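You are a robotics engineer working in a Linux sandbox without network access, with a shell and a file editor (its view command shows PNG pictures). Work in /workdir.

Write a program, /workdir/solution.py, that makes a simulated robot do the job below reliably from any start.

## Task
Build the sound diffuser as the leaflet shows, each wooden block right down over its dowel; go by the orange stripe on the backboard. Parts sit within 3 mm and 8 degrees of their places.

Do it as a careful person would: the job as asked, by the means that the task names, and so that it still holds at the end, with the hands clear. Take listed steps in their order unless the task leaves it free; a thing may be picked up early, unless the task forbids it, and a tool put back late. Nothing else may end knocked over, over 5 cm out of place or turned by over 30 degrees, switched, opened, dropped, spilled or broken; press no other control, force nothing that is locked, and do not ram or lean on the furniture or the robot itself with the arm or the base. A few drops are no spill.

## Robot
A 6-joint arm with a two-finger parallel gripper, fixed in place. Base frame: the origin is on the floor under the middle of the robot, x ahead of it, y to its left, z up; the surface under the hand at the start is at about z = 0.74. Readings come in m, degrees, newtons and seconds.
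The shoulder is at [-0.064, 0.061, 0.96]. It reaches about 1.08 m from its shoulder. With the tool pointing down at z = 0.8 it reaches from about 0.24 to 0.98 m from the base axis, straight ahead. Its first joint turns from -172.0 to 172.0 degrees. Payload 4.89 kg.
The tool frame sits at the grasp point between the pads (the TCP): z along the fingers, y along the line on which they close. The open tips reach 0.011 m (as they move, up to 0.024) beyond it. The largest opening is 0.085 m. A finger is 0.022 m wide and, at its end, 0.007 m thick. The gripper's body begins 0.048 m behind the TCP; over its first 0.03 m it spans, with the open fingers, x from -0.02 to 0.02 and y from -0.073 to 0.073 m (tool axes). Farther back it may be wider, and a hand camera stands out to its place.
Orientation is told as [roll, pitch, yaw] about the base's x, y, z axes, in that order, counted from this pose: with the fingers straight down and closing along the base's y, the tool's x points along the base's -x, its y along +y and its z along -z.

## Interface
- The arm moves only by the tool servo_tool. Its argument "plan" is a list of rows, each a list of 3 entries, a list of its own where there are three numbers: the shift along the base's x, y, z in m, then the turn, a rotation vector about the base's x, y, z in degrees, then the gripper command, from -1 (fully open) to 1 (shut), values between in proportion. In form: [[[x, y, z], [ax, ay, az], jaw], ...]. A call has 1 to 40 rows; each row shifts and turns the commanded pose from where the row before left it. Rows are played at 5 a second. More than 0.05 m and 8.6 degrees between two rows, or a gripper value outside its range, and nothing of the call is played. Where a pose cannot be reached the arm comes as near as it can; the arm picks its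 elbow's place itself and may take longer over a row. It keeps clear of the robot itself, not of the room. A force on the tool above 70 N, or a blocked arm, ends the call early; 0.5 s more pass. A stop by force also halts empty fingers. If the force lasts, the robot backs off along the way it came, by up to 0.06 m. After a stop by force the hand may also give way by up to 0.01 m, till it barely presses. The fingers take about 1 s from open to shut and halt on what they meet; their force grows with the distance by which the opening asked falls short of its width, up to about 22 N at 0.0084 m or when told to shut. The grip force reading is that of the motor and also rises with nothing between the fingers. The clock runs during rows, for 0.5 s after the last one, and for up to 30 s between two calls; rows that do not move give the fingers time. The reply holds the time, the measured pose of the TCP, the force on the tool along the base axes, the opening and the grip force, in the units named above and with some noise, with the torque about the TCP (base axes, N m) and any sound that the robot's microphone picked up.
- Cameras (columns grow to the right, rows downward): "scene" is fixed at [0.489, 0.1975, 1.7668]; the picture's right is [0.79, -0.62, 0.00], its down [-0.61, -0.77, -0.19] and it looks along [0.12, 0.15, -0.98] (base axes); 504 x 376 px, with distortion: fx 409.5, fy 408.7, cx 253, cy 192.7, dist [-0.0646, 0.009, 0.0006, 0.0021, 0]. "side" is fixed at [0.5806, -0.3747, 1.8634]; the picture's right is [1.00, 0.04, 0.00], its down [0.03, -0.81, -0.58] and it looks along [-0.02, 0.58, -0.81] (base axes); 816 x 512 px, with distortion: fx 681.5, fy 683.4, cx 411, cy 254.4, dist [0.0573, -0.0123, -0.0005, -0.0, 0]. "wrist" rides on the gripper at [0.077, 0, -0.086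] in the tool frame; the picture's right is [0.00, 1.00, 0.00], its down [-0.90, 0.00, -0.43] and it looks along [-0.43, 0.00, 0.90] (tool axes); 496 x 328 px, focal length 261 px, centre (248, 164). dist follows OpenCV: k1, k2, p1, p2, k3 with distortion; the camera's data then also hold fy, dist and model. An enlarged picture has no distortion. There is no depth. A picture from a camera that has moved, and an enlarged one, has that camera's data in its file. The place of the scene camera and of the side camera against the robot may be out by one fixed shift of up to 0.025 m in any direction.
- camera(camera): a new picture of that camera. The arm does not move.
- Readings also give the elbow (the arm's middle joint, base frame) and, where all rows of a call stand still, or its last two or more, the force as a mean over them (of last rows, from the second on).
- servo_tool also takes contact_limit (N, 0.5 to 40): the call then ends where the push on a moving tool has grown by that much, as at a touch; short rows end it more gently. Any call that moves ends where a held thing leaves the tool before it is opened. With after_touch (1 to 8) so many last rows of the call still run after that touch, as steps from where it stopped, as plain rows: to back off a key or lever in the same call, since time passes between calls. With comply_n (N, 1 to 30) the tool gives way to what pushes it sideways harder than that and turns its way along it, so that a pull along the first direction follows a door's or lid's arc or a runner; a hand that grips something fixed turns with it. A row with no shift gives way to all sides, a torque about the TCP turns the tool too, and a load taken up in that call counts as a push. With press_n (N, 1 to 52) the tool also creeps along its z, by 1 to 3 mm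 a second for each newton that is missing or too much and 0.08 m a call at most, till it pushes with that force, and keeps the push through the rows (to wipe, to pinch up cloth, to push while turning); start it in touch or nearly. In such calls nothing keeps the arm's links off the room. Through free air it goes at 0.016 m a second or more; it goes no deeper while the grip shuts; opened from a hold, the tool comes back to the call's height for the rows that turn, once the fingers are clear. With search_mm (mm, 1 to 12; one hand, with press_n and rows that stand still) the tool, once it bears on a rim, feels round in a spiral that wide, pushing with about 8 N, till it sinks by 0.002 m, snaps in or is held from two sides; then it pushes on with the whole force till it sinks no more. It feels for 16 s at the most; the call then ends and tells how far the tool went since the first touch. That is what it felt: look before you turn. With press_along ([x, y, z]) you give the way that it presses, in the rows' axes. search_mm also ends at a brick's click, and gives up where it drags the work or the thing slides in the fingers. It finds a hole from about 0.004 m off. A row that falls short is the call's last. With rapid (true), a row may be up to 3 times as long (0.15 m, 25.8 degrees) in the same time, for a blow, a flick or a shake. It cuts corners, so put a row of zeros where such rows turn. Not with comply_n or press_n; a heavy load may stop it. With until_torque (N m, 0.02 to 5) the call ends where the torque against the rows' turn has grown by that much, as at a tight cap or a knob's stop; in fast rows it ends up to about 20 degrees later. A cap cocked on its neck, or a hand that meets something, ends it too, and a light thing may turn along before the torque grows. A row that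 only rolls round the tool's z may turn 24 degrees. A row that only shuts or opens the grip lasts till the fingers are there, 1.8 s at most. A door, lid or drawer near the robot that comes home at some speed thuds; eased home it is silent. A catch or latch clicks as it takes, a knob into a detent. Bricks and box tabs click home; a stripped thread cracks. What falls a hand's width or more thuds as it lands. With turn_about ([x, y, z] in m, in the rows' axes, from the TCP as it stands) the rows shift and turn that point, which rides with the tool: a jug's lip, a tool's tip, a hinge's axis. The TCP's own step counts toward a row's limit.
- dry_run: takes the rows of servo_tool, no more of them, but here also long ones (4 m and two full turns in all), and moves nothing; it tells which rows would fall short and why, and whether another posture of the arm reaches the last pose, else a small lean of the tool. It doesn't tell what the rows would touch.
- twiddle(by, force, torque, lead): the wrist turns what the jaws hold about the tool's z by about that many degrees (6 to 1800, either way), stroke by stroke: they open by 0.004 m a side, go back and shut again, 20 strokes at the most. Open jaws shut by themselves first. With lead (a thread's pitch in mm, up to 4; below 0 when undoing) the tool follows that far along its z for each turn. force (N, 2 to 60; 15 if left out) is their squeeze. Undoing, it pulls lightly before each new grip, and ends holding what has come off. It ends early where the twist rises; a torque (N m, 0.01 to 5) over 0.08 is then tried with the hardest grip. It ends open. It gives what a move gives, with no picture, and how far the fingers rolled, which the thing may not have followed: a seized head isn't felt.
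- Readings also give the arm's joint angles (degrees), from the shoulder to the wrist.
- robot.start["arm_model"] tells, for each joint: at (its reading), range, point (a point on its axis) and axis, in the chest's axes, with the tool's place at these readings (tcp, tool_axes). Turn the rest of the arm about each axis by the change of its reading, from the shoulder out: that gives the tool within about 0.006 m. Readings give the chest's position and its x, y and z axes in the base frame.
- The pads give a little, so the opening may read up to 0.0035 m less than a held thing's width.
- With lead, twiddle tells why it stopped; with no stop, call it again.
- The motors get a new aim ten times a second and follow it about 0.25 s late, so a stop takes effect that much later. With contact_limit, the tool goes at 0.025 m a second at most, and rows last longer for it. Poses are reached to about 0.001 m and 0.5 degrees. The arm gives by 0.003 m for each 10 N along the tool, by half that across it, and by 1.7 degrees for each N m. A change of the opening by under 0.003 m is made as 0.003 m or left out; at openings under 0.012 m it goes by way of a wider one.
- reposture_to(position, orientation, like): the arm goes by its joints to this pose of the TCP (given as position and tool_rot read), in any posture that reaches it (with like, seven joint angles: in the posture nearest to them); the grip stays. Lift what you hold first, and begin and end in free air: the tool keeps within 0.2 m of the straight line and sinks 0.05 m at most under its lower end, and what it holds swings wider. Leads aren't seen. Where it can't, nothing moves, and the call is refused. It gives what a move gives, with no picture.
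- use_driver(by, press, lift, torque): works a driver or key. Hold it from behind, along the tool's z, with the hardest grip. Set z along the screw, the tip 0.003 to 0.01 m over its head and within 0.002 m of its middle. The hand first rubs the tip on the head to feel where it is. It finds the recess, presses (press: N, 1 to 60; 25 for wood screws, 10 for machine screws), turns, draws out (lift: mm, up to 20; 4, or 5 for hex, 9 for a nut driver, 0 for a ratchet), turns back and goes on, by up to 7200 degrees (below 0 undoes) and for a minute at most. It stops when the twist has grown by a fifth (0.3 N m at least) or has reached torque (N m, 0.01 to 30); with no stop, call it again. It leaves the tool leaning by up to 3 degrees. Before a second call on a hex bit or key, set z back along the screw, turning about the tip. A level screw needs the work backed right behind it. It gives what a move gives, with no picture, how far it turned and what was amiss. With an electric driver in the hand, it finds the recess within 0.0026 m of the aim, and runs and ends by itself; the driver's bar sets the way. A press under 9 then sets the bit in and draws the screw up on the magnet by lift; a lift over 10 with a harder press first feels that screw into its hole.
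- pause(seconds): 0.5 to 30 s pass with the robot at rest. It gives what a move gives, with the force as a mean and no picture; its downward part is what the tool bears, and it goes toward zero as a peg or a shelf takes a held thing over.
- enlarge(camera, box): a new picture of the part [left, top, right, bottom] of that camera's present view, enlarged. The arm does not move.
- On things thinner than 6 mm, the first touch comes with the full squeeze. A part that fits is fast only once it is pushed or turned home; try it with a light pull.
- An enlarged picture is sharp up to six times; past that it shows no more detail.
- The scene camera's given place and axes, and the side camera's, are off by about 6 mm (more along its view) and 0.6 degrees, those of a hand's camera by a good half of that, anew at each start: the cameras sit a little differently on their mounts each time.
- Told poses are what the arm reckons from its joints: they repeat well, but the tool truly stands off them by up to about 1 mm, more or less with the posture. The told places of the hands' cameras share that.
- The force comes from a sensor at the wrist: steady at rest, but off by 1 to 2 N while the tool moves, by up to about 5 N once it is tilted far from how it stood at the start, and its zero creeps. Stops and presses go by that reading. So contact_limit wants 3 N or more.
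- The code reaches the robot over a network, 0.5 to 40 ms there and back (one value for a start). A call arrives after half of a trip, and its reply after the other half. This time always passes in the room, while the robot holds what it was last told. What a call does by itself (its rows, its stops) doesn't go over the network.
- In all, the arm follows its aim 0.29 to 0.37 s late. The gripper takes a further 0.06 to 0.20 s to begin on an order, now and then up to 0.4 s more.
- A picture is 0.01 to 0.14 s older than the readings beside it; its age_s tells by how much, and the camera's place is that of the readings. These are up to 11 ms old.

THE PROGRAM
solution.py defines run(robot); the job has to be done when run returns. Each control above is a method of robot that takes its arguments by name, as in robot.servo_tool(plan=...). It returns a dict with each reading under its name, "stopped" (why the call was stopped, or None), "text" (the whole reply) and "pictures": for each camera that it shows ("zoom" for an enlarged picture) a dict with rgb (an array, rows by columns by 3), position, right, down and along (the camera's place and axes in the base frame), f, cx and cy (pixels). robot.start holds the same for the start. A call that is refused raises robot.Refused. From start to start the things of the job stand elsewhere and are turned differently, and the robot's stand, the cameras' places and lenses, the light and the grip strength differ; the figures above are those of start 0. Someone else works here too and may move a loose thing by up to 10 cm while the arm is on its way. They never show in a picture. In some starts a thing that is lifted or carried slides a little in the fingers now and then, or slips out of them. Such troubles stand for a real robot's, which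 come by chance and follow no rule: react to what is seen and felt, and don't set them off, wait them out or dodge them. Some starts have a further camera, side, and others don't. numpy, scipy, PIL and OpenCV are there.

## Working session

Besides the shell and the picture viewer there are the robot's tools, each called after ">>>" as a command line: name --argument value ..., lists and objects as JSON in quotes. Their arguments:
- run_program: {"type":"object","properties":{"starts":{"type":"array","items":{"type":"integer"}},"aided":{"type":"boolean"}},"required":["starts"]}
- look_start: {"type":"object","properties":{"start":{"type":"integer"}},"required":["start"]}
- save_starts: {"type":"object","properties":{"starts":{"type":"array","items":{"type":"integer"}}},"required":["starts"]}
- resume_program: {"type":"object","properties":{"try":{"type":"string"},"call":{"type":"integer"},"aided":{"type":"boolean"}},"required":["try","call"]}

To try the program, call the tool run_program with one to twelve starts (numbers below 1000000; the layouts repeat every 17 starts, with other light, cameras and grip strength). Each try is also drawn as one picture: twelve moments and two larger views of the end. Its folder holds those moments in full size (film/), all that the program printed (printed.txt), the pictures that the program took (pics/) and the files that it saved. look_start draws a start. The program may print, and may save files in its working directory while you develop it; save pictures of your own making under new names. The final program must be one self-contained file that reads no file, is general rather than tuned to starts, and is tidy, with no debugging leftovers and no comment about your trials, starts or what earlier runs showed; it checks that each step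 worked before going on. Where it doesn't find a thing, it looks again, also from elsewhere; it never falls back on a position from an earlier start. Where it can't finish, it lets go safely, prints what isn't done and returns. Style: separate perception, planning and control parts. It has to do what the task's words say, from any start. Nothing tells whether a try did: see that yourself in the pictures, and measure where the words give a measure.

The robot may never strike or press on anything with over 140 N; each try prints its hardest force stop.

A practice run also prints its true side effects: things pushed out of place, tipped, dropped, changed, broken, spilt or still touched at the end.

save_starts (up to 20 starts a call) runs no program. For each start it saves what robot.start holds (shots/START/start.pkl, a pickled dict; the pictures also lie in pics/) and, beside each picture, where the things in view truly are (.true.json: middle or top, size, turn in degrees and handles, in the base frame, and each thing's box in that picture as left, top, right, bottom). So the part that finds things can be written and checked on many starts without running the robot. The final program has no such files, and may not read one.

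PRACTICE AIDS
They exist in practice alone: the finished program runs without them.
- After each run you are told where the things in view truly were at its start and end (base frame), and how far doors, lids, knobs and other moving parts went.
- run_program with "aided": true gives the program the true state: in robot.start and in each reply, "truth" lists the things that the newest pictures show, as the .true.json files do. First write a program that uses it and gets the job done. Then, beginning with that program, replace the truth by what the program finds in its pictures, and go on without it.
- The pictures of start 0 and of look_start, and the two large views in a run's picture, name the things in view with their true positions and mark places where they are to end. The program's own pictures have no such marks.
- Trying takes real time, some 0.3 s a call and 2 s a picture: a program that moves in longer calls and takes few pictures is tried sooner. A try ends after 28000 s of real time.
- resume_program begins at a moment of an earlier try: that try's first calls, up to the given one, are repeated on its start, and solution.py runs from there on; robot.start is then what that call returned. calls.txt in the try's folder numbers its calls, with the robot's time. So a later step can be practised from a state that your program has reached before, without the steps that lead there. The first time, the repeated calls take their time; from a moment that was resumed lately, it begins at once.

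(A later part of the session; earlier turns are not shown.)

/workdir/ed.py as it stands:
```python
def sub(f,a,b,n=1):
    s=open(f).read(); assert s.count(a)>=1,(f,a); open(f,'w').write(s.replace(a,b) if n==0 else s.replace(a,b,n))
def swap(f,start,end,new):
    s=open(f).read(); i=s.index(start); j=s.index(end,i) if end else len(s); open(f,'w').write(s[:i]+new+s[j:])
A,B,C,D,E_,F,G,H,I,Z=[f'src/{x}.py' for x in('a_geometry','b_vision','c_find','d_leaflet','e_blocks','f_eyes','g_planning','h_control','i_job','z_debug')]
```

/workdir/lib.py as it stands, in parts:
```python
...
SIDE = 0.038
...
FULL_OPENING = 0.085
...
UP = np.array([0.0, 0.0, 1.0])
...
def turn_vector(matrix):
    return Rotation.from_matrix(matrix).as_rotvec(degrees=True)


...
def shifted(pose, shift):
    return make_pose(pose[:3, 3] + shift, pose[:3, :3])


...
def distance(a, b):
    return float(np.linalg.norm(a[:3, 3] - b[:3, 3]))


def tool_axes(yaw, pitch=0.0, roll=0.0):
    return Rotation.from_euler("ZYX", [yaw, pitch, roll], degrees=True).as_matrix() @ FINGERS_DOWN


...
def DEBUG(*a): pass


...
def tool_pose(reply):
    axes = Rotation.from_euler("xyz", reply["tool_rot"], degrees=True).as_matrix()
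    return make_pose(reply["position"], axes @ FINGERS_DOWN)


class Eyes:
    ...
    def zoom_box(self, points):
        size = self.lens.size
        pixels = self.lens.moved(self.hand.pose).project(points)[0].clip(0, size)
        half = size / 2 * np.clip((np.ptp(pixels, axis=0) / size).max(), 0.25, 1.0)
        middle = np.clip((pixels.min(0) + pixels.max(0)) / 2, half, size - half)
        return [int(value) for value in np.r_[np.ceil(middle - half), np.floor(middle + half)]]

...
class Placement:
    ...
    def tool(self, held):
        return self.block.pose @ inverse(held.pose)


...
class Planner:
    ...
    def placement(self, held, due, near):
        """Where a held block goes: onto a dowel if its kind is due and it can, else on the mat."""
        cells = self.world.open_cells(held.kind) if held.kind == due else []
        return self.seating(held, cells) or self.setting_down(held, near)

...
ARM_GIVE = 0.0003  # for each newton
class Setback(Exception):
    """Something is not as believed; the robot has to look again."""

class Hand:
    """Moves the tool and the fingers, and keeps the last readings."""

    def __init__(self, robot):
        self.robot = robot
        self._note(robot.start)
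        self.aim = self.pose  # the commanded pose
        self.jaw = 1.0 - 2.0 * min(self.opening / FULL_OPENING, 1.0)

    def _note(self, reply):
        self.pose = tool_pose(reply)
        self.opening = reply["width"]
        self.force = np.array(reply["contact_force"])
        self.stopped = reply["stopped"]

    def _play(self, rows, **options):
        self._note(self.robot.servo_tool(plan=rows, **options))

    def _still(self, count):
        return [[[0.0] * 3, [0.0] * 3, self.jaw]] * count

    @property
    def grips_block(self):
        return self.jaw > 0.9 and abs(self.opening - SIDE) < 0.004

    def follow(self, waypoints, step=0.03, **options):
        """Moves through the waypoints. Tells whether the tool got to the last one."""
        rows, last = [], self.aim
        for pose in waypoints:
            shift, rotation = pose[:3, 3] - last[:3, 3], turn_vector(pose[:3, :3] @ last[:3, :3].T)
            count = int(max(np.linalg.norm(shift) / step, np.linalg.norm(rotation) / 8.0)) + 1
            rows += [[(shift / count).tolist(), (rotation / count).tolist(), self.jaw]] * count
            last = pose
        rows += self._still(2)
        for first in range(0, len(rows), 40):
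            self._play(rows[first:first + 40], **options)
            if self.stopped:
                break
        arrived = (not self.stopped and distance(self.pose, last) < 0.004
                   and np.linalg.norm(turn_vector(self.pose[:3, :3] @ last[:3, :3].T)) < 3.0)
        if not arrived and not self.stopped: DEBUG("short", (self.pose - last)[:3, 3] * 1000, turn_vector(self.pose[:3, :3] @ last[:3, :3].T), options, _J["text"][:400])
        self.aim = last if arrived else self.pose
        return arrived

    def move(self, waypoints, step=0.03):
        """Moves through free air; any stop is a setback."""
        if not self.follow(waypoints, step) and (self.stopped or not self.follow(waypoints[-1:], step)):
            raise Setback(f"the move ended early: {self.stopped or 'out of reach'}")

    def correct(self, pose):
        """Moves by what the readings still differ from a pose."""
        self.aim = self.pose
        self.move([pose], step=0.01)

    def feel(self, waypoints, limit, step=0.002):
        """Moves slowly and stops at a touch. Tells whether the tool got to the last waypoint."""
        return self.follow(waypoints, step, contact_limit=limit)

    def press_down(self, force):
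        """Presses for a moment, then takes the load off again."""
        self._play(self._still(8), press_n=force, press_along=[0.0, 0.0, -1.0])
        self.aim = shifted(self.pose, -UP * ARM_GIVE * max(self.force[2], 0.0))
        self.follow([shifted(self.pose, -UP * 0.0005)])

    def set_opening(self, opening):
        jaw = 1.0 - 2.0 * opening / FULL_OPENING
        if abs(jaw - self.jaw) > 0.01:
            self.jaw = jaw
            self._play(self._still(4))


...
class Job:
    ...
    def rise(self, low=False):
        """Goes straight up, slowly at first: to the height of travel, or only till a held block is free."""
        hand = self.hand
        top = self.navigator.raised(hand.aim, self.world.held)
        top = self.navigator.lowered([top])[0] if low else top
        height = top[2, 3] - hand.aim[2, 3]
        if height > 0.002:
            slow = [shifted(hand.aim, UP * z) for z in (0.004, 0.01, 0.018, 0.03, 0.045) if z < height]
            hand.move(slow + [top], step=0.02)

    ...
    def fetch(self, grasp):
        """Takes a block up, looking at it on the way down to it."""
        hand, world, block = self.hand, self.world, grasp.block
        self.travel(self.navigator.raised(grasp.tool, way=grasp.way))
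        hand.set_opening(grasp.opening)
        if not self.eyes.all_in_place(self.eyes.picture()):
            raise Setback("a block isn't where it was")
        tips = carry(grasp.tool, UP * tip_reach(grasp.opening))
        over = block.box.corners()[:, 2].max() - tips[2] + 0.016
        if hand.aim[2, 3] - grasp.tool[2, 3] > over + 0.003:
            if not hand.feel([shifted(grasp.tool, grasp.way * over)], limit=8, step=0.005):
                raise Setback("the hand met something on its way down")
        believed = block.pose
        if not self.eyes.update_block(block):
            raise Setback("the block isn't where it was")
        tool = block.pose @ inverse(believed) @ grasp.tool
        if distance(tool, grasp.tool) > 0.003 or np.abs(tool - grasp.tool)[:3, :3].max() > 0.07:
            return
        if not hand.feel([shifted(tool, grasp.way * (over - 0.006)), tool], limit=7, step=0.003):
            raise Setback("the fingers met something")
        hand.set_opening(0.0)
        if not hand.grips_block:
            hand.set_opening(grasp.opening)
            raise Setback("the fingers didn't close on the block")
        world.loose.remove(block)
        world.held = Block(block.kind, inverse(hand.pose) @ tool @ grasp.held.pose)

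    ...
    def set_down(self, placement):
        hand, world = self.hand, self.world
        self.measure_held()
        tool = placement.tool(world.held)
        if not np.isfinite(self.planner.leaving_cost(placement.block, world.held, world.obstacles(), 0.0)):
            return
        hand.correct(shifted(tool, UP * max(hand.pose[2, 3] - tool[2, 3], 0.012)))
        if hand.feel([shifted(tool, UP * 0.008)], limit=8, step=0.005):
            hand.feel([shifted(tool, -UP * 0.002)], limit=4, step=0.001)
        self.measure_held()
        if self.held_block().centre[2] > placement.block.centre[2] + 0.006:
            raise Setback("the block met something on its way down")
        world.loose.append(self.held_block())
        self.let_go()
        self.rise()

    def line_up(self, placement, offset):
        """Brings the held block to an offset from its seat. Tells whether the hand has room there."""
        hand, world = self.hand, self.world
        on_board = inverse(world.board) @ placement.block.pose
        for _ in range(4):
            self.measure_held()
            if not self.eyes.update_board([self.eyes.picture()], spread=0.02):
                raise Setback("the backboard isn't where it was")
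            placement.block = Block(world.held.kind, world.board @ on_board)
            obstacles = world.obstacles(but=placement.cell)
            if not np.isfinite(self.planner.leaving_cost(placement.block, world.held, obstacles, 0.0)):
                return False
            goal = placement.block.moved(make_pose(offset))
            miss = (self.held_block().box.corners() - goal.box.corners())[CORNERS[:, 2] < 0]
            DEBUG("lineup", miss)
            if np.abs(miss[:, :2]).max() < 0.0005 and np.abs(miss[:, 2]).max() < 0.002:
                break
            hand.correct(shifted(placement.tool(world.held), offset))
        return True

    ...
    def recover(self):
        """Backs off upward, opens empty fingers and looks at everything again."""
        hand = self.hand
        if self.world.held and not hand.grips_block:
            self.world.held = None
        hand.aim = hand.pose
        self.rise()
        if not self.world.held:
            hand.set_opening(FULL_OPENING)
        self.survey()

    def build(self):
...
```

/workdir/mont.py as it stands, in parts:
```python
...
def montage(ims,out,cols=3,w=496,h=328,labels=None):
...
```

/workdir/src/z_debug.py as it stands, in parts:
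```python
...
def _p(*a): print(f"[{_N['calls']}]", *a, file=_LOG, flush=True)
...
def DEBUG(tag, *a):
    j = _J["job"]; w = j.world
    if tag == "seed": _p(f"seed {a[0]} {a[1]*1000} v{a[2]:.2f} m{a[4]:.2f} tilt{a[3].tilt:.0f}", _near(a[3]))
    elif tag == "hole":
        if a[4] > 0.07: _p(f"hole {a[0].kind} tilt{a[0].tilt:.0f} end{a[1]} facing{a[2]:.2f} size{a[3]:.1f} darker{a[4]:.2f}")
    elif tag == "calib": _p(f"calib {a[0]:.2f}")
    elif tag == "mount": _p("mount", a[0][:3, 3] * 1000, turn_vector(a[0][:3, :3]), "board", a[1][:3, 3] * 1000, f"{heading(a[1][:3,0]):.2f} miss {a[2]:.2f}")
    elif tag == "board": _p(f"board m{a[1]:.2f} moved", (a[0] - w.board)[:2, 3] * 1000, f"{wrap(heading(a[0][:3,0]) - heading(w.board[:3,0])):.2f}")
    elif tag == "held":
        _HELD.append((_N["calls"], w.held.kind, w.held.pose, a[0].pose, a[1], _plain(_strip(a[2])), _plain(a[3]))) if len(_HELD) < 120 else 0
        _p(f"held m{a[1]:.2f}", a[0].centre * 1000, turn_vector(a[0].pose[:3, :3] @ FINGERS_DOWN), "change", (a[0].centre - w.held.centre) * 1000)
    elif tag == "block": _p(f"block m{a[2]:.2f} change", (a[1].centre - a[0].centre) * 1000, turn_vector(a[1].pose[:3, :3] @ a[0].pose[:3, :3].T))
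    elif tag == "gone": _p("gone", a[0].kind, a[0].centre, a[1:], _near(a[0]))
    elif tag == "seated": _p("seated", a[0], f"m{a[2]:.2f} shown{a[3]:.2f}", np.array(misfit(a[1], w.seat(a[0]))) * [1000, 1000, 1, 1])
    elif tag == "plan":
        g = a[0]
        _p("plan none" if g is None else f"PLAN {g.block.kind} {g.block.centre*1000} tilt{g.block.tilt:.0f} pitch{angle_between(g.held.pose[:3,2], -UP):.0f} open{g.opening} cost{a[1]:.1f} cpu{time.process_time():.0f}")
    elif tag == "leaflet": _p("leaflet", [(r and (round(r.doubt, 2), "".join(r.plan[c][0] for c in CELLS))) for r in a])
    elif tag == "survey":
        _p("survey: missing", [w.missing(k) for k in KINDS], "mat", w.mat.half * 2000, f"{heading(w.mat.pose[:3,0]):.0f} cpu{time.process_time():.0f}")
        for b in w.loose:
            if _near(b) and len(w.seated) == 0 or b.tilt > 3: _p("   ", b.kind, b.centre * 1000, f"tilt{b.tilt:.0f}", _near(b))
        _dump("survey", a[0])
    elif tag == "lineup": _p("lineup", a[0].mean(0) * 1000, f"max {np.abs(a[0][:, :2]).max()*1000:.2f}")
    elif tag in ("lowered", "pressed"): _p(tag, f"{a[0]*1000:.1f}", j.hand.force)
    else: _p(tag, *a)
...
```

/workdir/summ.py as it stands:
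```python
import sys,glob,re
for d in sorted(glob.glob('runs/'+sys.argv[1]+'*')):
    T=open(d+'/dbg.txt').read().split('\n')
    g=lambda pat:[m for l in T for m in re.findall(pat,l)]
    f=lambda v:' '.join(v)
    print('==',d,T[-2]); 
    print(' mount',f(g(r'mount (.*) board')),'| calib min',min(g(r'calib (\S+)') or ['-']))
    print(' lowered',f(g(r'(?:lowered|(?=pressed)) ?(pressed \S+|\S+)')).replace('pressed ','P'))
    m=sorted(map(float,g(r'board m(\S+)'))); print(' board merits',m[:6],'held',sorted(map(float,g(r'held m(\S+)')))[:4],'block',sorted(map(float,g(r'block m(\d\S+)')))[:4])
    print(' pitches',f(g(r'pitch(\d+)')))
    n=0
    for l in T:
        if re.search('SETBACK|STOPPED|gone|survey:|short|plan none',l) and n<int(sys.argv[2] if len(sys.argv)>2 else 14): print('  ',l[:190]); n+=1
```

```bash
cd /workdir && python3 - <<'E'
from ed import *
sub(A,'''def tool_axes(''','''def is_near(a, b, shift, angle):
    return distance(a, b) < shift and np.linalg.norm(turn_vector(a[:3, :3] @ b[:3, :3].T)) < angle


def tool_axes(''')
swap(H,"class Hand:",None,'''class Hand:
    """Moves the tool and the fingers, and keeps the last readings."""

    def __init__(self, robot):
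        self.robot = robot
        self._note(robot.start)
        self.jaw = 1.0 - 2.0 * min(self.opening / FULL_OPENING, 1.0)

    def _note(self, reply):
        self.pose = tool_pose(reply)
        self.opening = reply["width"]
        self.force = np.array(reply["contact_force"])
        self.stopped = reply["stopped"]

    def _play(self, rows, **options):
        self._note(self.robot.servo_tool(plan=rows, **options))

    def _rows(self, count, shift=np.zeros(3), rotation=np.zeros(3)):
        return [[(shift / count).tolist(), (rotation / count).tolist(), self.jaw]] * count

    @property
    def height(self):
        return self.pose[2, 3]

    @property
    def grips_block(self):
        return self.jaw > 0.9 and abs(self.opening - SIDE) < 0.004

    def follow(self, waypoints, step, **options):
        """Moves through the waypoints. Tells whether the tool got to the last one."""
        rows, last = [], self.pose
        for pose in waypoints:
            shift, rotation = pose[:3, 3] - last[:3, 3], turn_vector(pose[:3, :3] @ last[:3, :3].T)
            count = int(max(np.linalg.norm(shift) / step, np.linalg.norm(rotation) / 8.0)) + 1
            rows += self._rows(count, shift, rotation)
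            last = pose
        rows += self._rows(2)
        for first in range(0, len(rows), 40):
            self._play(rows[first:first + 40], **options)
            if self.stopped:
                return False
        DEBUG("residual", (self.pose - last)[:3, 3] * 1000, turn_vector(self.pose[:3, :3] @ last[:3, :3].T), options)
        return is_near(self.pose, last, 0.005, 3.0)

    def move(self, waypoints, step=0.03):
        """Moves through free air; any stop is a setback."""
        if not self.follow(waypoints, step):
            lost = self.jaw > 0.9 and not self.grips_block
            raise Setback("the block has left the fingers" if lost else "the arm didn't get where it should")

    def feel(self, waypoints, limit, step=0.002):
        """Moves slowly and stops at a touch. Tells whether the tool got to the last waypoint."""
        return self.follow(waypoints, step, contact_limit=limit)

    def press_down(self, force):
        """Presses for a moment, then takes most of the load off again."""
        self._play(self._rows(8), press_n=force, press_along=[0.0, 0.0, -1.0])
        self._play(self._rows(2, UP * ARM_GIVE * max(self.force[2] - 2.0, 0.0)) + self._rows(2))

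    def set_opening(self, opening):
        jaw = 1.0 - 2.0 * opening / FULL_OPENING
        if abs(jaw - self.jaw) > 0.01:
            self.jaw = jaw
            self._play(self._rows(4))
''')
s=open(I).read()
s=s.replace("        hand.aim = hand.pose\n","").replace("hand.aim[2, 3]","hand.height").replace("hand.pose[2, 3]","hand.height").replace("hand.aim","hand.pose")
s=s.replace("if distance(self.hand.pose, goal) + np.abs(self.hand.pose - goal)[:3, :3].max() > 0.002:","if not is_near(self.hand.pose, goal, 0.002, 1.0):")
s=s.replace("if distance(tool, grasp.tool) > 0.003 or np.abs(tool - grasp.tool)[:3, :3].max() > 0.07:","if not is_near(tool, grasp.tool, 0.003, 4.0):")
s=s.replace("hand.correct(shifted(tool, UP * max(hand.height - tool[2, 3], 0.012)))","hand.move([shifted(tool, UP * max(hand.height - tool[2, 3], 0.012))], step=0.01)")
s=s.replace("hand.correct(shifted(placement.tool(world.held), offset))","hand.move([shifted(placement.tool(world.held), offset)], step=0.01)")
open(I,'w').write(s)
sub(Z,'''    elif tag == "calib"''','''    elif tag == "residual":
        if np.linalg.norm(a[0]) > 2.2: _p("residual", *a)
    elif tag == "calib"''')
open('src/z_drop.py','w').write('''
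_DROP = np.random.default_rng(int(time.time() * 1000) % 2**32); _carry, _play = Job.carry_over, Hand._play
def _c(s, tool):
    if _DROP.random() < 0.33 and _N.setdefault("drops", 0) < 7:
        _N["drops"] += 1
        def play(h, rows, **k):
            Hand._play = _play
            n = int(_DROP.integers(1, max(len(rows) - 3, 2))); h.jaw = -0.15
            _p("FORCED DROP", s.world.held.kind, n, len(rows))
            _play(h, rows[:n] + [[r[0], r[1], h.jaw] for r in rows[n:n + 3]] + h._rows(4))
            raise Setback("dropped on purpose")
        Hand._play = play
    _carry(s, tool)
Job.carry_over = _c
''')
E
cat > build.sh <<'E'
#!/bin/bash
# ./build.sh [dbg|drop]
cd /workdir; cat src/[a-y]_*.py > lib.py
case "$1" in
 dbg) cat lib.py src/z_debug.py > solution.py;;
 drop) cat lib.py src/z_debug.py src/z_drop.py > solution.py;;
 *) grep -v 'DEBUG(' lib.py > solution.py;;
esac
python3 -m py_compile solution.py
E
sed -i "s/SETBACK|STOPPED|gone|survey:|short|plan none/SETBACK(?! dropped)|STOPPED(?!.*contact)|missing (?!.0, 0, 0, 0)|residual|plan none|FORCED/" summ.py
./build.sh drop; grep -n "aim\|correct" src/*.py; rm -rf runs/012*
```

```text
(no output)
```

>>> run_program --starts '[17,20,21,24,29,30]' --aided true

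```text
start 17: the program ran to its end; ended at 1641 s after 775 calls; force stops 0; side effects: none; picture: runs/014_start17/film.png
truly, at the start (base frame, m): diffuser backboard middle [0.621, 0.413, 0.766], turned -44.0 degrees; diffuser block middle [0.458, 0.437, 0.763], turned 134.0 degrees; diffuser block middle [0.719, 0.16, 0.763], turned -34.0 degrees; diffuser block middle [0.783, 0.141, 0.763], turned -43.0 degrees; diffuser block middle [0.358, 0.563, 0.776], turned 61.0 degrees; diffuser block middle [0.368, 0.459, 0.761], turned -179.0 degrees; diffuser block middle [0.649, 0.216, 0.776], turned 84.0 degrees; diffuser block middle [0.557, 0.575, 0.776], turned -83.0 degrees; diffuser block middle [0.746, 0.224, 0.776], turned 128.0 degrees; diffuser block middle [0.848, 0.232, 0.788], turned 94.0 degrees; diffuser block middle [0.422, 0.63, 0.788], turned 43.0 degrees; diffuser block middle [0.465, 0.579, 0.788], turned -46.0 degrees; diffuser block middle [0.735, 0.314, 0.788], turned -46.0 degrees; diffuser block middle [0.853, 0.324, 0.801], turned -42.0 degrees; diffuser block middle [0.895, 0.279, 0.801], turned -33.0 degrees; diffuser block middle [0.472, 0.697, 0.801], turned -42.0 degrees
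truly, at the end (base frame, m): diffuser backboard middle [0.622, 0.413, 0.766], turned -44.0 degrees; diffuser block middle [0.681, 0.444, 0.781], turned -44.0 degrees; diffuser block middle [0.568, 0.387, 0.781], turned -133.0 degrees; diffuser block middle [0.626, 0.331, 0.781], turned 135.0 degrees; diffuser block middle [0.709, 0.417, 0.794], turned -45.0 degrees; diffuser block middle [0.595, 0.472, 0.781], turned 135.0 degrees; diffuser block middle [0.594, 0.427, 0.8], turned 51.0 degrees; diffuser block middle [0.557, 0.575, 0.776], turned -83.0 degrees; diffuser block middle [0.752, 0.204, 0.776], turned -163.0 degrees; diffuser block middle [0.848, 0.232, 0.788], turned 94.0 degrees; diffuser block middle [0.422, 0.631, 0.788], turned 43.0 degrees; diffuser block middle [0.465, 0.579, 0.788], turned -46.0 degrees; diffuser block middle [0.735, 0.314, 0.788], turned -46.0 degrees; diffuser block middle [0.853, 0.324, 0.801], turned -42.0 degrees; diffuser block middle [0.895, 0.279, 0.801], turned -33.0 degrees; diffuser block middle [0.472, 0.697, 0.801], turned -42.0 degrees
Looking again, since dropped on purpose.
Looking again, since dropped on purpose.
Looking again, since dropped on purpose.
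Looking again, since dropped on purpose.
Looking again, since dropped on purpose.
Looking again, since dropped on purpose.
Looking again, since dropped on purpose.
Not done: these blocks aren't on their dowels: 3 orange, 4 teal, 4 brown.

start 20: the program ran to its end; ended at 1627 s after 805 calls; force stops 0; side effects: none; picture: runs/014_start20/film.png
truly, at the start (base frame, m): diffuser backboard middle [0.693, 0.482, 0.766], turned -45.0 degrees; diffuser block middle [0.507, 0.496, 0.763], turned 179.0 degrees; diffuser block middle [0.788, 0.224, 0.763], turned -65.0 degrees; diffuser block middle [0.831, 0.176, 0.763], turned -69.0 degrees; diffuser block middle [0.42, 0.641, 0.776], turned -42.0 degrees; diffuser block middle [0.439, 0.565, 0.763], turned -69.0 degrees; diffuser block middle [0.677, 0.243, 0.759], turned 32.0 degrees; diffuser block middle [0.564, 0.591, 0.776], turned 177.0 degrees; diffuser block middle [0.811, 0.326, 0.776], turned 67.0 degrees; diffuser block middle [0.848, 0.255, 0.788], turned -150.0 degrees; diffuser block middle [0.473, 0.709, 0.788], turned 166.0 degrees; diffuser block middle [0.539, 0.649, 0.788], turned -47.0 degrees; diffuser block middle [0.828, 0.418, 0.788], turned 63.0 degrees; diffuser block middle [0.925, 0.391, 0.801], turned -43.0 degrees; diffuser block middle [0.942, 0.328, 0.801], turned -129.0 degrees; diffuser block middle [0.509, 0.764, 0.801], turned 35.0 degrees
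truly, at the end (base frame, m): diffuser backboard middle [0.694, 0.482, 0.766], turned -45.0 degrees; diffuser block middle [0.639, 0.456, 0.781], turned -138.0 degrees; diffuser block middle [0.696, 0.4, 0.781], turned 44.0 degrees; diffuser block middle [0.668, 0.541, 0.781], turned -135.0 degrees; diffuser block middle [0.697, 0.457, 0.794], turned -45.0 degrees; diffuser block middle [0.753, 0.513, 0.781], turned -135.0 degrees; diffuser block middle [0.611, 0.485, 0.794], turned 45.0 degrees; diffuser block middle [0.696, 0.514, 0.794], turned 135.0 degrees; diffuser block middle [0.782, 0.485, 0.794], turned 45.0 degrees; diffuser block middle [0.753, 0.457, 0.806], turned 135.0 degrees; diffuser block middle [0.668, 0.484, 0.806], turned -45.0 degrees; diffuser block middle [0.669, 0.428, 0.806], turned -135.0 degrees; diffuser block middle [0.696, 0.57, 0.806], turned -45.0 degrees; diffuser block middle [0.725, 0.485, 0.819], turned -135.0 degrees; diffuser block middle [0.64, 0.514, 0.819], turned 135.0 degrees; diffuser block middle [0.725, 0.429, 0.819], turned 135.0 degrees
Looking again, since dropped on purpose.
Looking again, since dropped on purpose.
Looking again, since dropped on purpose.
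Looking again, since dropped on purpose.
Looking again, since dropped on purpose.
Looking again, since dropped on purpose.
Looking again, since dropped on purpose.
Not done: these blocks aren't on their dowels: 1 cream.

start 21: the program ran to its end; ended at 1878 s after 890 calls; force stops 0; side effects: none; picture: runs/014_start21/film.png
truly, at the start (base frame, m): diffuser backboard middle [0.592, 0.512, 0.766], turned -45.0 degrees; diffuser block middle [0.382, 0.515, 0.76], turned -141.0 degrees; diffuser block middle [0.656, 0.258, 0.763], turned -126.0 degrees; diffuser block middle [0.751, 0.238, 0.763], turned -43.0 degrees; diffuser block middle [0.318, 0.705, 0.776], turned -87.0 degrees; diffuser block middle [0.369, 0.586, 0.763], turned -44.0 degrees; diffuser block middle [0.657, 0.344, 0.776], turned -162.0 degrees; diffuser block middle [0.515, 0.651, 0.776], turned 5.0 degrees; diffuser block middle [0.759, 0.357, 0.776], turned -49.0 degrees; diffuser block middle [0.814, 0.301, 0.788], turned -54.0 degrees; diffuser block middle [0.382, 0.734, 0.788], turned -51.0 degrees; diffuser block middle [0.437, 0.679, 0.788], turned -47.0 degrees; diffuser block middle [0.728, 0.45, 0.788], turned 144.0 degrees; diffuser block middle [0.802, 0.402, 0.801], turned 113.0 degrees; diffuser block middle [0.877, 0.356, 0.801], turned -36.0 degrees; diffuser block middle [0.437, 0.804, 0.801], turned 143.0 degrees
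truly, at the end (base frame, m): diffuser backboard middle [0.592, 0.512, 0.766], turned -45.0 degrees; diffuser block middle [0.538, 0.487, 0.781], turned -135.0 degrees; diffuser block middle [0.652, 0.543, 0.781], turned 45.0 degrees; diffuser block middle [0.567, 0.571, 0.781], turned -45.0 degrees; diffuser block middle [0.511, 0.515, 0.794], turned 45.0 degrees; diffuser block middle [0.594, 0.43, 0.781], turned 135.0 degrees; diffuser block middle [0.595, 0.543, 0.794], turned -135.0 degrees; diffuser block middle [0.595, 0.486, 0.794], turned -45.0 degrees; diffuser block middle [0.68, 0.515, 0.794], turned 45.0 degrees; diffuser block middle [0.652, 0.487, 0.806], turned 135.0 degrees; diffuser block middle [0.595, 0.6, 0.806], turned 135.0 degrees; diffuser block middle [0.567, 0.515, 0.806], turned -45.0 degrees; diffuser block middle [0.567, 0.457, 0.806], turned 45.0 degrees; diffuser block middle [0.623, 0.571, 0.819], turned 135.0 degrees; diffuser block middle [0.623, 0.514, 0.819], turned 135.0 degrees; diffuser block middle [0.539, 0.543, 0.819], turned 135.0 degrees
Looking again, since dropped on purpose.
Looking again, since dropped on purpose.
Looking again, since dropped on purpose.
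Looking again, since dropped on purpose.
Looking again, since dropped on purpose.
Looking again, since dropped on purpose.
Looking again, since dropped on purpose.
Not done: these blocks aren't on their dowels: 1 cream, 1 orange.

start 24: the program crashed; ended at 184 s after 87 calls; force stops 0; side effects: none; picture: runs/014_start24/film.png
truly, at the start (base frame, m): diffuser backboard middle [0.693, 0.482, 0.766], turned -45.0 degrees; diffuser block middle [0.51, 0.516, 0.763], turned 114.0 degrees; diffuser block middle [0.814, 0.314, 0.763], turned 15.0 degrees; diffuser block middle [0.834, 0.221, 0.763], turned -147.0 degrees; diffuser block middle [0.452, 0.644, 0.776], turned -127.0 degrees; diffuser block middle [0.488, 0.601, 0.763], turned -47.0 degrees; diffuser block middle [0.705, 0.212, 0.759], turned 66.0 degrees; diffuser block middle [0.597, 0.607, 0.776], turned -4.0 degrees; diffuser block middle [0.892, 0.343, 0.776], turned 130.0 degrees; diffuser block middle [0.92, 0.247, 0.788], turned 172.0 degrees; diffuser block middle [0.512, 0.718, 0.788], turned 114.0 degrees; diffuser block middle [0.539, 0.649, 0.788], turned -47.0 degrees; diffuser block middle [0.821, 0.423, 0.788], turned 133.0 degrees; diffuser block middle [0.925, 0.391, 0.801], turned -43.0 degrees; diffuser block middle [0.972, 0.307, 0.801], turned -138.0 degrees; diffuser block middle [0.547, 0.768, 0.801], turned -43.0 degrees
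truly, at the end (base frame, m): diffuser backboard middle [0.693, 0.482, 0.766], turned -45.0 degrees; diffuser block middle [0.51, 0.516, 0.763], turned 114.0 degrees; diffuser block middle [0.814, 0.314, 0.763], turned 15.0 degrees; diffuser block middle [0.834, 0.221, 0.763], turned -147.0 degrees; diffuser block middle [0.452, 0.644, 0.776], turned -127.0 degrees; diffuser block middle [0.488, 0.601, 0.763], turned -47.0 degrees; diffuser block middle [0.705, 0.212, 0.759], turned 66.0 degrees; diffuser block middle [0.597, 0.607, 0.776], turned -4.0 degrees; diffuser block middle [0.892, 0.343, 0.776], turned 130.0 degrees; diffuser block middle [0.92, 0.247, 0.788], turned 172.0 degrees; diffuser block middle [0.512, 0.718, 0.788], turned 114.0 degrees; diffuser block middle [0.539, 0.649, 0.788], turned -47.0 degrees; diffuser block middle [0.821, 0.423, 0.788], turned 133.0 degrees; diffuser block middle [0.925, 0.391, 0.801], turned -43.0 degrees; diffuser block middle [0.972, 0.307, 0.801], turned -138.0 degrees; diffuser block middle [0.547, 0.768, 0.801], turned -43.0 degrees
Traceback (most recent call last):
  File "solution.py", line 2163, in run
    try: _run(_Spy(robot))
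         ~~~~^^^^^^^^^^^^^
  File "solution.py", line 2083, in run
    if job.find_board() and job.read_plan():
       ~~~~~~~~~~~~~~^^
  File "solution.py", line 1806, in find_board
    if self.eyes.calibrate(list(pictures)):
       ~~~~~~~~~~~~~~~~~~~^^^^^^^^^^^^^^^^
  File "solution.py", line 1125, in calibrate
    mount, board, miss = fit_mount(*zip(*fits))
                         ~~~~~~~~~^^^^^^^^^^^^^
TypeError: fit_mount() missing 2 required positional arguments: 'pictures' and 'poses'

start 29: the program ran to its end; ended at 1066 s after 581 calls; force stops 0; side effects: none; picture: runs/014_start29/film.png
truly, at the start (base frame, m): diffuser backboard middle [0.586, 0.577, 0.766], turned -45.0 degrees; diffuser block middle [0.43, 0.65, 0.763], turned 175.0 degrees; diffuser block middle [0.652, 0.321, 0.763], turned -8.0 degrees; diffuser block middle [0.696, 0.273, 0.763], turned -48.0 degrees; diffuser block middle [0.297, 0.705, 0.776], turned 176.0 degrees; diffuser block middle [0.368, 0.683, 0.763], turned -38.0 degrees; diffuser block middle [0.633, 0.414, 0.776], turned -52.0 degrees; diffuser block middle [0.487, 0.691, 0.776], turned -48.0 degrees; diffuser block middle [0.752, 0.421, 0.776], turned -49.0 degrees; diffuser block middle [0.79, 0.371, 0.788], turned 7.0 degrees; diffuser block middle [0.377, 0.802, 0.788], turned -51.0 degrees; diffuser block middle [0.432, 0.746, 0.788], turned -47.0 degrees; diffuser block middle [0.717, 0.527, 0.788], turned 151.0 degrees; diffuser block middle [0.814, 0.474, 0.801], turned -42.0 degrees; diffuser block middle [0.878, 0.436, 0.801], turned 171.0 degrees; diffuser block middle [0.429, 0.875, 0.801], turned 19.0 degrees
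truly, at the end (base frame, m): diffuser backboard middle [0.586, 0.578, 0.766], turned -46.0 degrees; diffuser block middle [0.533, 0.553, 0.781], turned -46.0 degrees; diffuser block middle [0.561, 0.638, 0.781], turned -135.0 degrees; diffuser block middle [0.646, 0.608, 0.781], turned -136.0 degrees; diffuser block middle [0.589, 0.553, 0.794], turned 134.0 degrees; diffuser block middle [0.588, 0.496, 0.781], turned 135.0 degrees; diffuser block middle [0.674, 0.58, 0.794], turned -46.0 degrees; diffuser block middle [0.589, 0.609, 0.794], turned -135.0 degrees; diffuser block middle [0.505, 0.581, 0.794], turned 45.0 degrees; diffuser block middle [0.59, 0.665, 0.806], turned 44.0 degrees; diffuser block middle [0.645, 0.552, 0.806], turned 135.0 degrees; diffuser block middle [0.56, 0.525, 0.806], turned -46.0 degrees; diffuser block middle [0.561, 0.581, 0.806], turned 45.0 degrees; diffuser block middle [0.618, 0.637, 0.819], turned -46.0 degrees; diffuser block middle [0.616, 0.524, 0.819], turned -46.0 degrees; diffuser block middle [0.533, 0.61, 0.819], turned -135.0 degrees
Looking again, since the block has left the fingers.
Looking again, since the block has left the fingers.
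Looking again, since the block isn't where it was.
Looking again, since dropped on purpose.
Done: all blocks are down on their dowels as the leaflet shows.

start 30: the program ran to its end; ended at 1940 s after 960 calls; force stops 0; side effects: none; picture: runs/014_start30/film.png
truly, at the start (base frame, m): diffuser backboard middle [0.729, 0.446, 0.766], turned -45.0 degrees; diffuser block middle [0.568, 0.472, 0.763], turned 30.0 degrees; diffuser block middle [0.762, 0.198, 0.759], turned -129.0 degrees; diffuser block middle [0.828, 0.161, 0.763], turned -92.0 degrees; diffuser block middle [0.432, 0.552, 0.776], turned 43.0 degrees; diffuser block middle [0.506, 0.533, 0.763], turned 137.0 degrees; diffuser block middle [0.788, 0.299, 0.776], turned 121.0 degrees; diffuser block middle [0.629, 0.559, 0.776], turned -47.0 degrees; diffuser block middle [0.867, 0.252, 0.776], turned -151.0 degrees; diffuser block middle [0.936, 0.192, 0.788], turned 63.0 degrees; diffuser block middle [0.496, 0.647, 0.788], turned 15.0 degrees; diffuser block middle [0.574, 0.614, 0.788], turned -47.0 degrees; diffuser block middle [0.839, 0.371, 0.788], turned -166.0 degrees; diffuser block middle [0.938, 0.315, 0.801], turned 160.0 degrees; diffuser block middle [1.015, 0.3, 0.801], turned -46.0 degrees; diffuser block middle [0.583, 0.733, 0.801], turned -43.0 degrees
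truly, at the end (base frame, m): diffuser backboard middle [0.729, 0.446, 0.766], turned -45.0 degrees; diffuser block middle [0.788, 0.477, 0.781], turned -135.0 degrees; diffuser block middle [0.676, 0.421, 0.781], turned 45.0 degrees; diffuser block middle [0.703, 0.506, 0.781], turned 135.0 degrees; diffuser block middle [0.817, 0.449, 0.794], turned 135.0 degrees; diffuser block middle [0.732, 0.365, 0.781], turned -45.0 degrees; diffuser block middle [0.732, 0.421, 0.794], turned 45.0 degrees; diffuser block middle [0.732, 0.478, 0.794], turned -135.0 degrees; diffuser block middle [0.648, 0.449, 0.794], turned -45.0 degrees; diffuser block middle [0.732, 0.534, 0.806], turned 135.0 degrees; diffuser block middle [0.704, 0.392, 0.806], turned 45.0 degrees; diffuser block middle [0.704, 0.449, 0.806], turned -45.0 degrees; diffuser block middle [0.789, 0.421, 0.806], turned 135.0 degrees; diffuser block middle [0.938, 0.315, 0.801], turned 160.0 degrees; diffuser block middle [1.015, 0.3, 0.801], turned -46.0 degrees; diffuser block middle [0.583, 0.733, 0.801], turned -43.0 degrees
Looking again, since dropped on purpose.
Looking again, since dropped on purpose.
Looking again, since the block has left the fingers.
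Looking again, since the block has left the fingers.
Looking again, since the block isn't where it was.
Looking again, since dropped on purpose.
Looking again, since dropped on purpose.
Looking again, since the block has left the fingers.
Looking again, since the block has left the fingers.
Looking again, since dropped on purpose.
Looking again, since dropped on purpose.
Looking again, since dropped on purpose.
Not done: these blocks aren't on their dowels: 3 brown.
```

```bash
cd /workdir && cat runs/014_start24/dbg.txt | cut -c1-200 | head -40; ls runs/014_start24/pics | head -40 | tr '\n' ' '; cat mont.py | head -30
```

```text
[21] calib 0.43
[21] calib 0.38
[21] calib 0.44
[21] calib 0.38
[21] calib 0.31
[21] calib 0.52
[21] calib 0.36
[21] calib 0.41
[21] calib 0.32
[41] calib 0.41
[41] calib 0.37
[41] calib 0.51
[41] calib 0.42
[41] calib 0.31
[41] calib 0.39
[41] calib 0.37
[41] calib 0.41
[41] calib 0.31
[62] calib 0.41
[62] calib 0.37
[62] calib 0.45
[62] calib 0.37
[62] calib 0.31
[62] calib 0.38
[62] calib 0.36
[62] calib 0.40
[62] calib 0.31
[82] calib 0.41
[82] calib 0.37
[82] calib 0.40
[82] calib 0.38
[82] calib 0.39
[82] calib 0.39
[82] calib 0.36
[82] calib 0.41
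[82] calib 0.31
[87] END cpu14
000_scene.json 000_scene.png 000_side.json 000_side.png 000_wrist.json 000_wrist.png 001_scene.json 001_scene.png 004_wrist.json 004_wrist.png 007_zoom.json 007_zoom.png 009_zoom.json 009_zoom.png 012_zoom.json 012_zoom.png 014_zoom.json 014_zoom.png 017_zoom.json 017_zoom.png 019_zoom.json 019_zoom.png 022_zoom.json 022_zoom.png 024_zoom.json 024_zoom.png 027_zoom.json 027_zoom.png 030_wrist.json 030_wrist.png 032_zoom.json 032_zoom.png 035_zoom.json 035_zoom.png 037_zoom.json 037_zoom.png 040_zoom.json 040_zoom.png 042_zoom.json 042_zoom.png import sys,pickle,numpy as np
from PIL import Image,ImageDraw
def montage(ims,out,cols=3,w=496,h=328,labels=None):
    rows=(len(ims)+cols-1)//cols
    M=Image.new('RGB',(cols*w,rows*h))
    for k,a in enumerate(ims):
        im=Image.fromarray(np.ascontiguousarray(a)) if isinstance(a,np.ndarray) else a.convert('RGB')
        s=min(w/im.width,h/im.height); im=im.resize((int(im.width*s),int(im.height*s)),Image.LANCZOS)
        ImageDraw.Draw(im).text((4,4),str(labels[k] if labels else k),fill=(255,255,0))
        M.paste(im,((k%cols)*w,(k//cols)*h))
    M.save(out)
if __name__=='__main__':
    L=pickle.load(open(sys.argv[1]+'/log.pkl','rb'))
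    idx=[int(x) for x in sys.argv[2].split(',')] if len(sys.argv)>2 else range(len(L))
    montage([L[i]['pic']['rgb'] for i in idx],'v/m.png',cols=int(sys.argv[3]) if len(sys.argv)>3 else 3,labels=list(idx))
```

```bash
cd /workdir && python3 - <<'E'
from mont import *
import glob
fs=sorted(glob.glob('runs/014_start24/pics/*.png'))
fs=[f for f in fs if '000_side' not in f and '000_scene' not in f][:12]
montage([Image.open(f) for f in fs],'v/m.png',cols=3,labels=[f.split('/')[-1] for f in fs])
E
cat runs/014_start24/pics/007_zoom.json
```

```text
{"position": [0.6773, 0.5059, 1.053], "right": [0.7346, 0.6785, 0.0002], "down": [0.6533, -0.7073, 0.27], "along": [0.1834, -0.1982, -0.9628], "f": 386.7, "cx": 259.9, "cy": 243.4, "age_s": 0.091}
```

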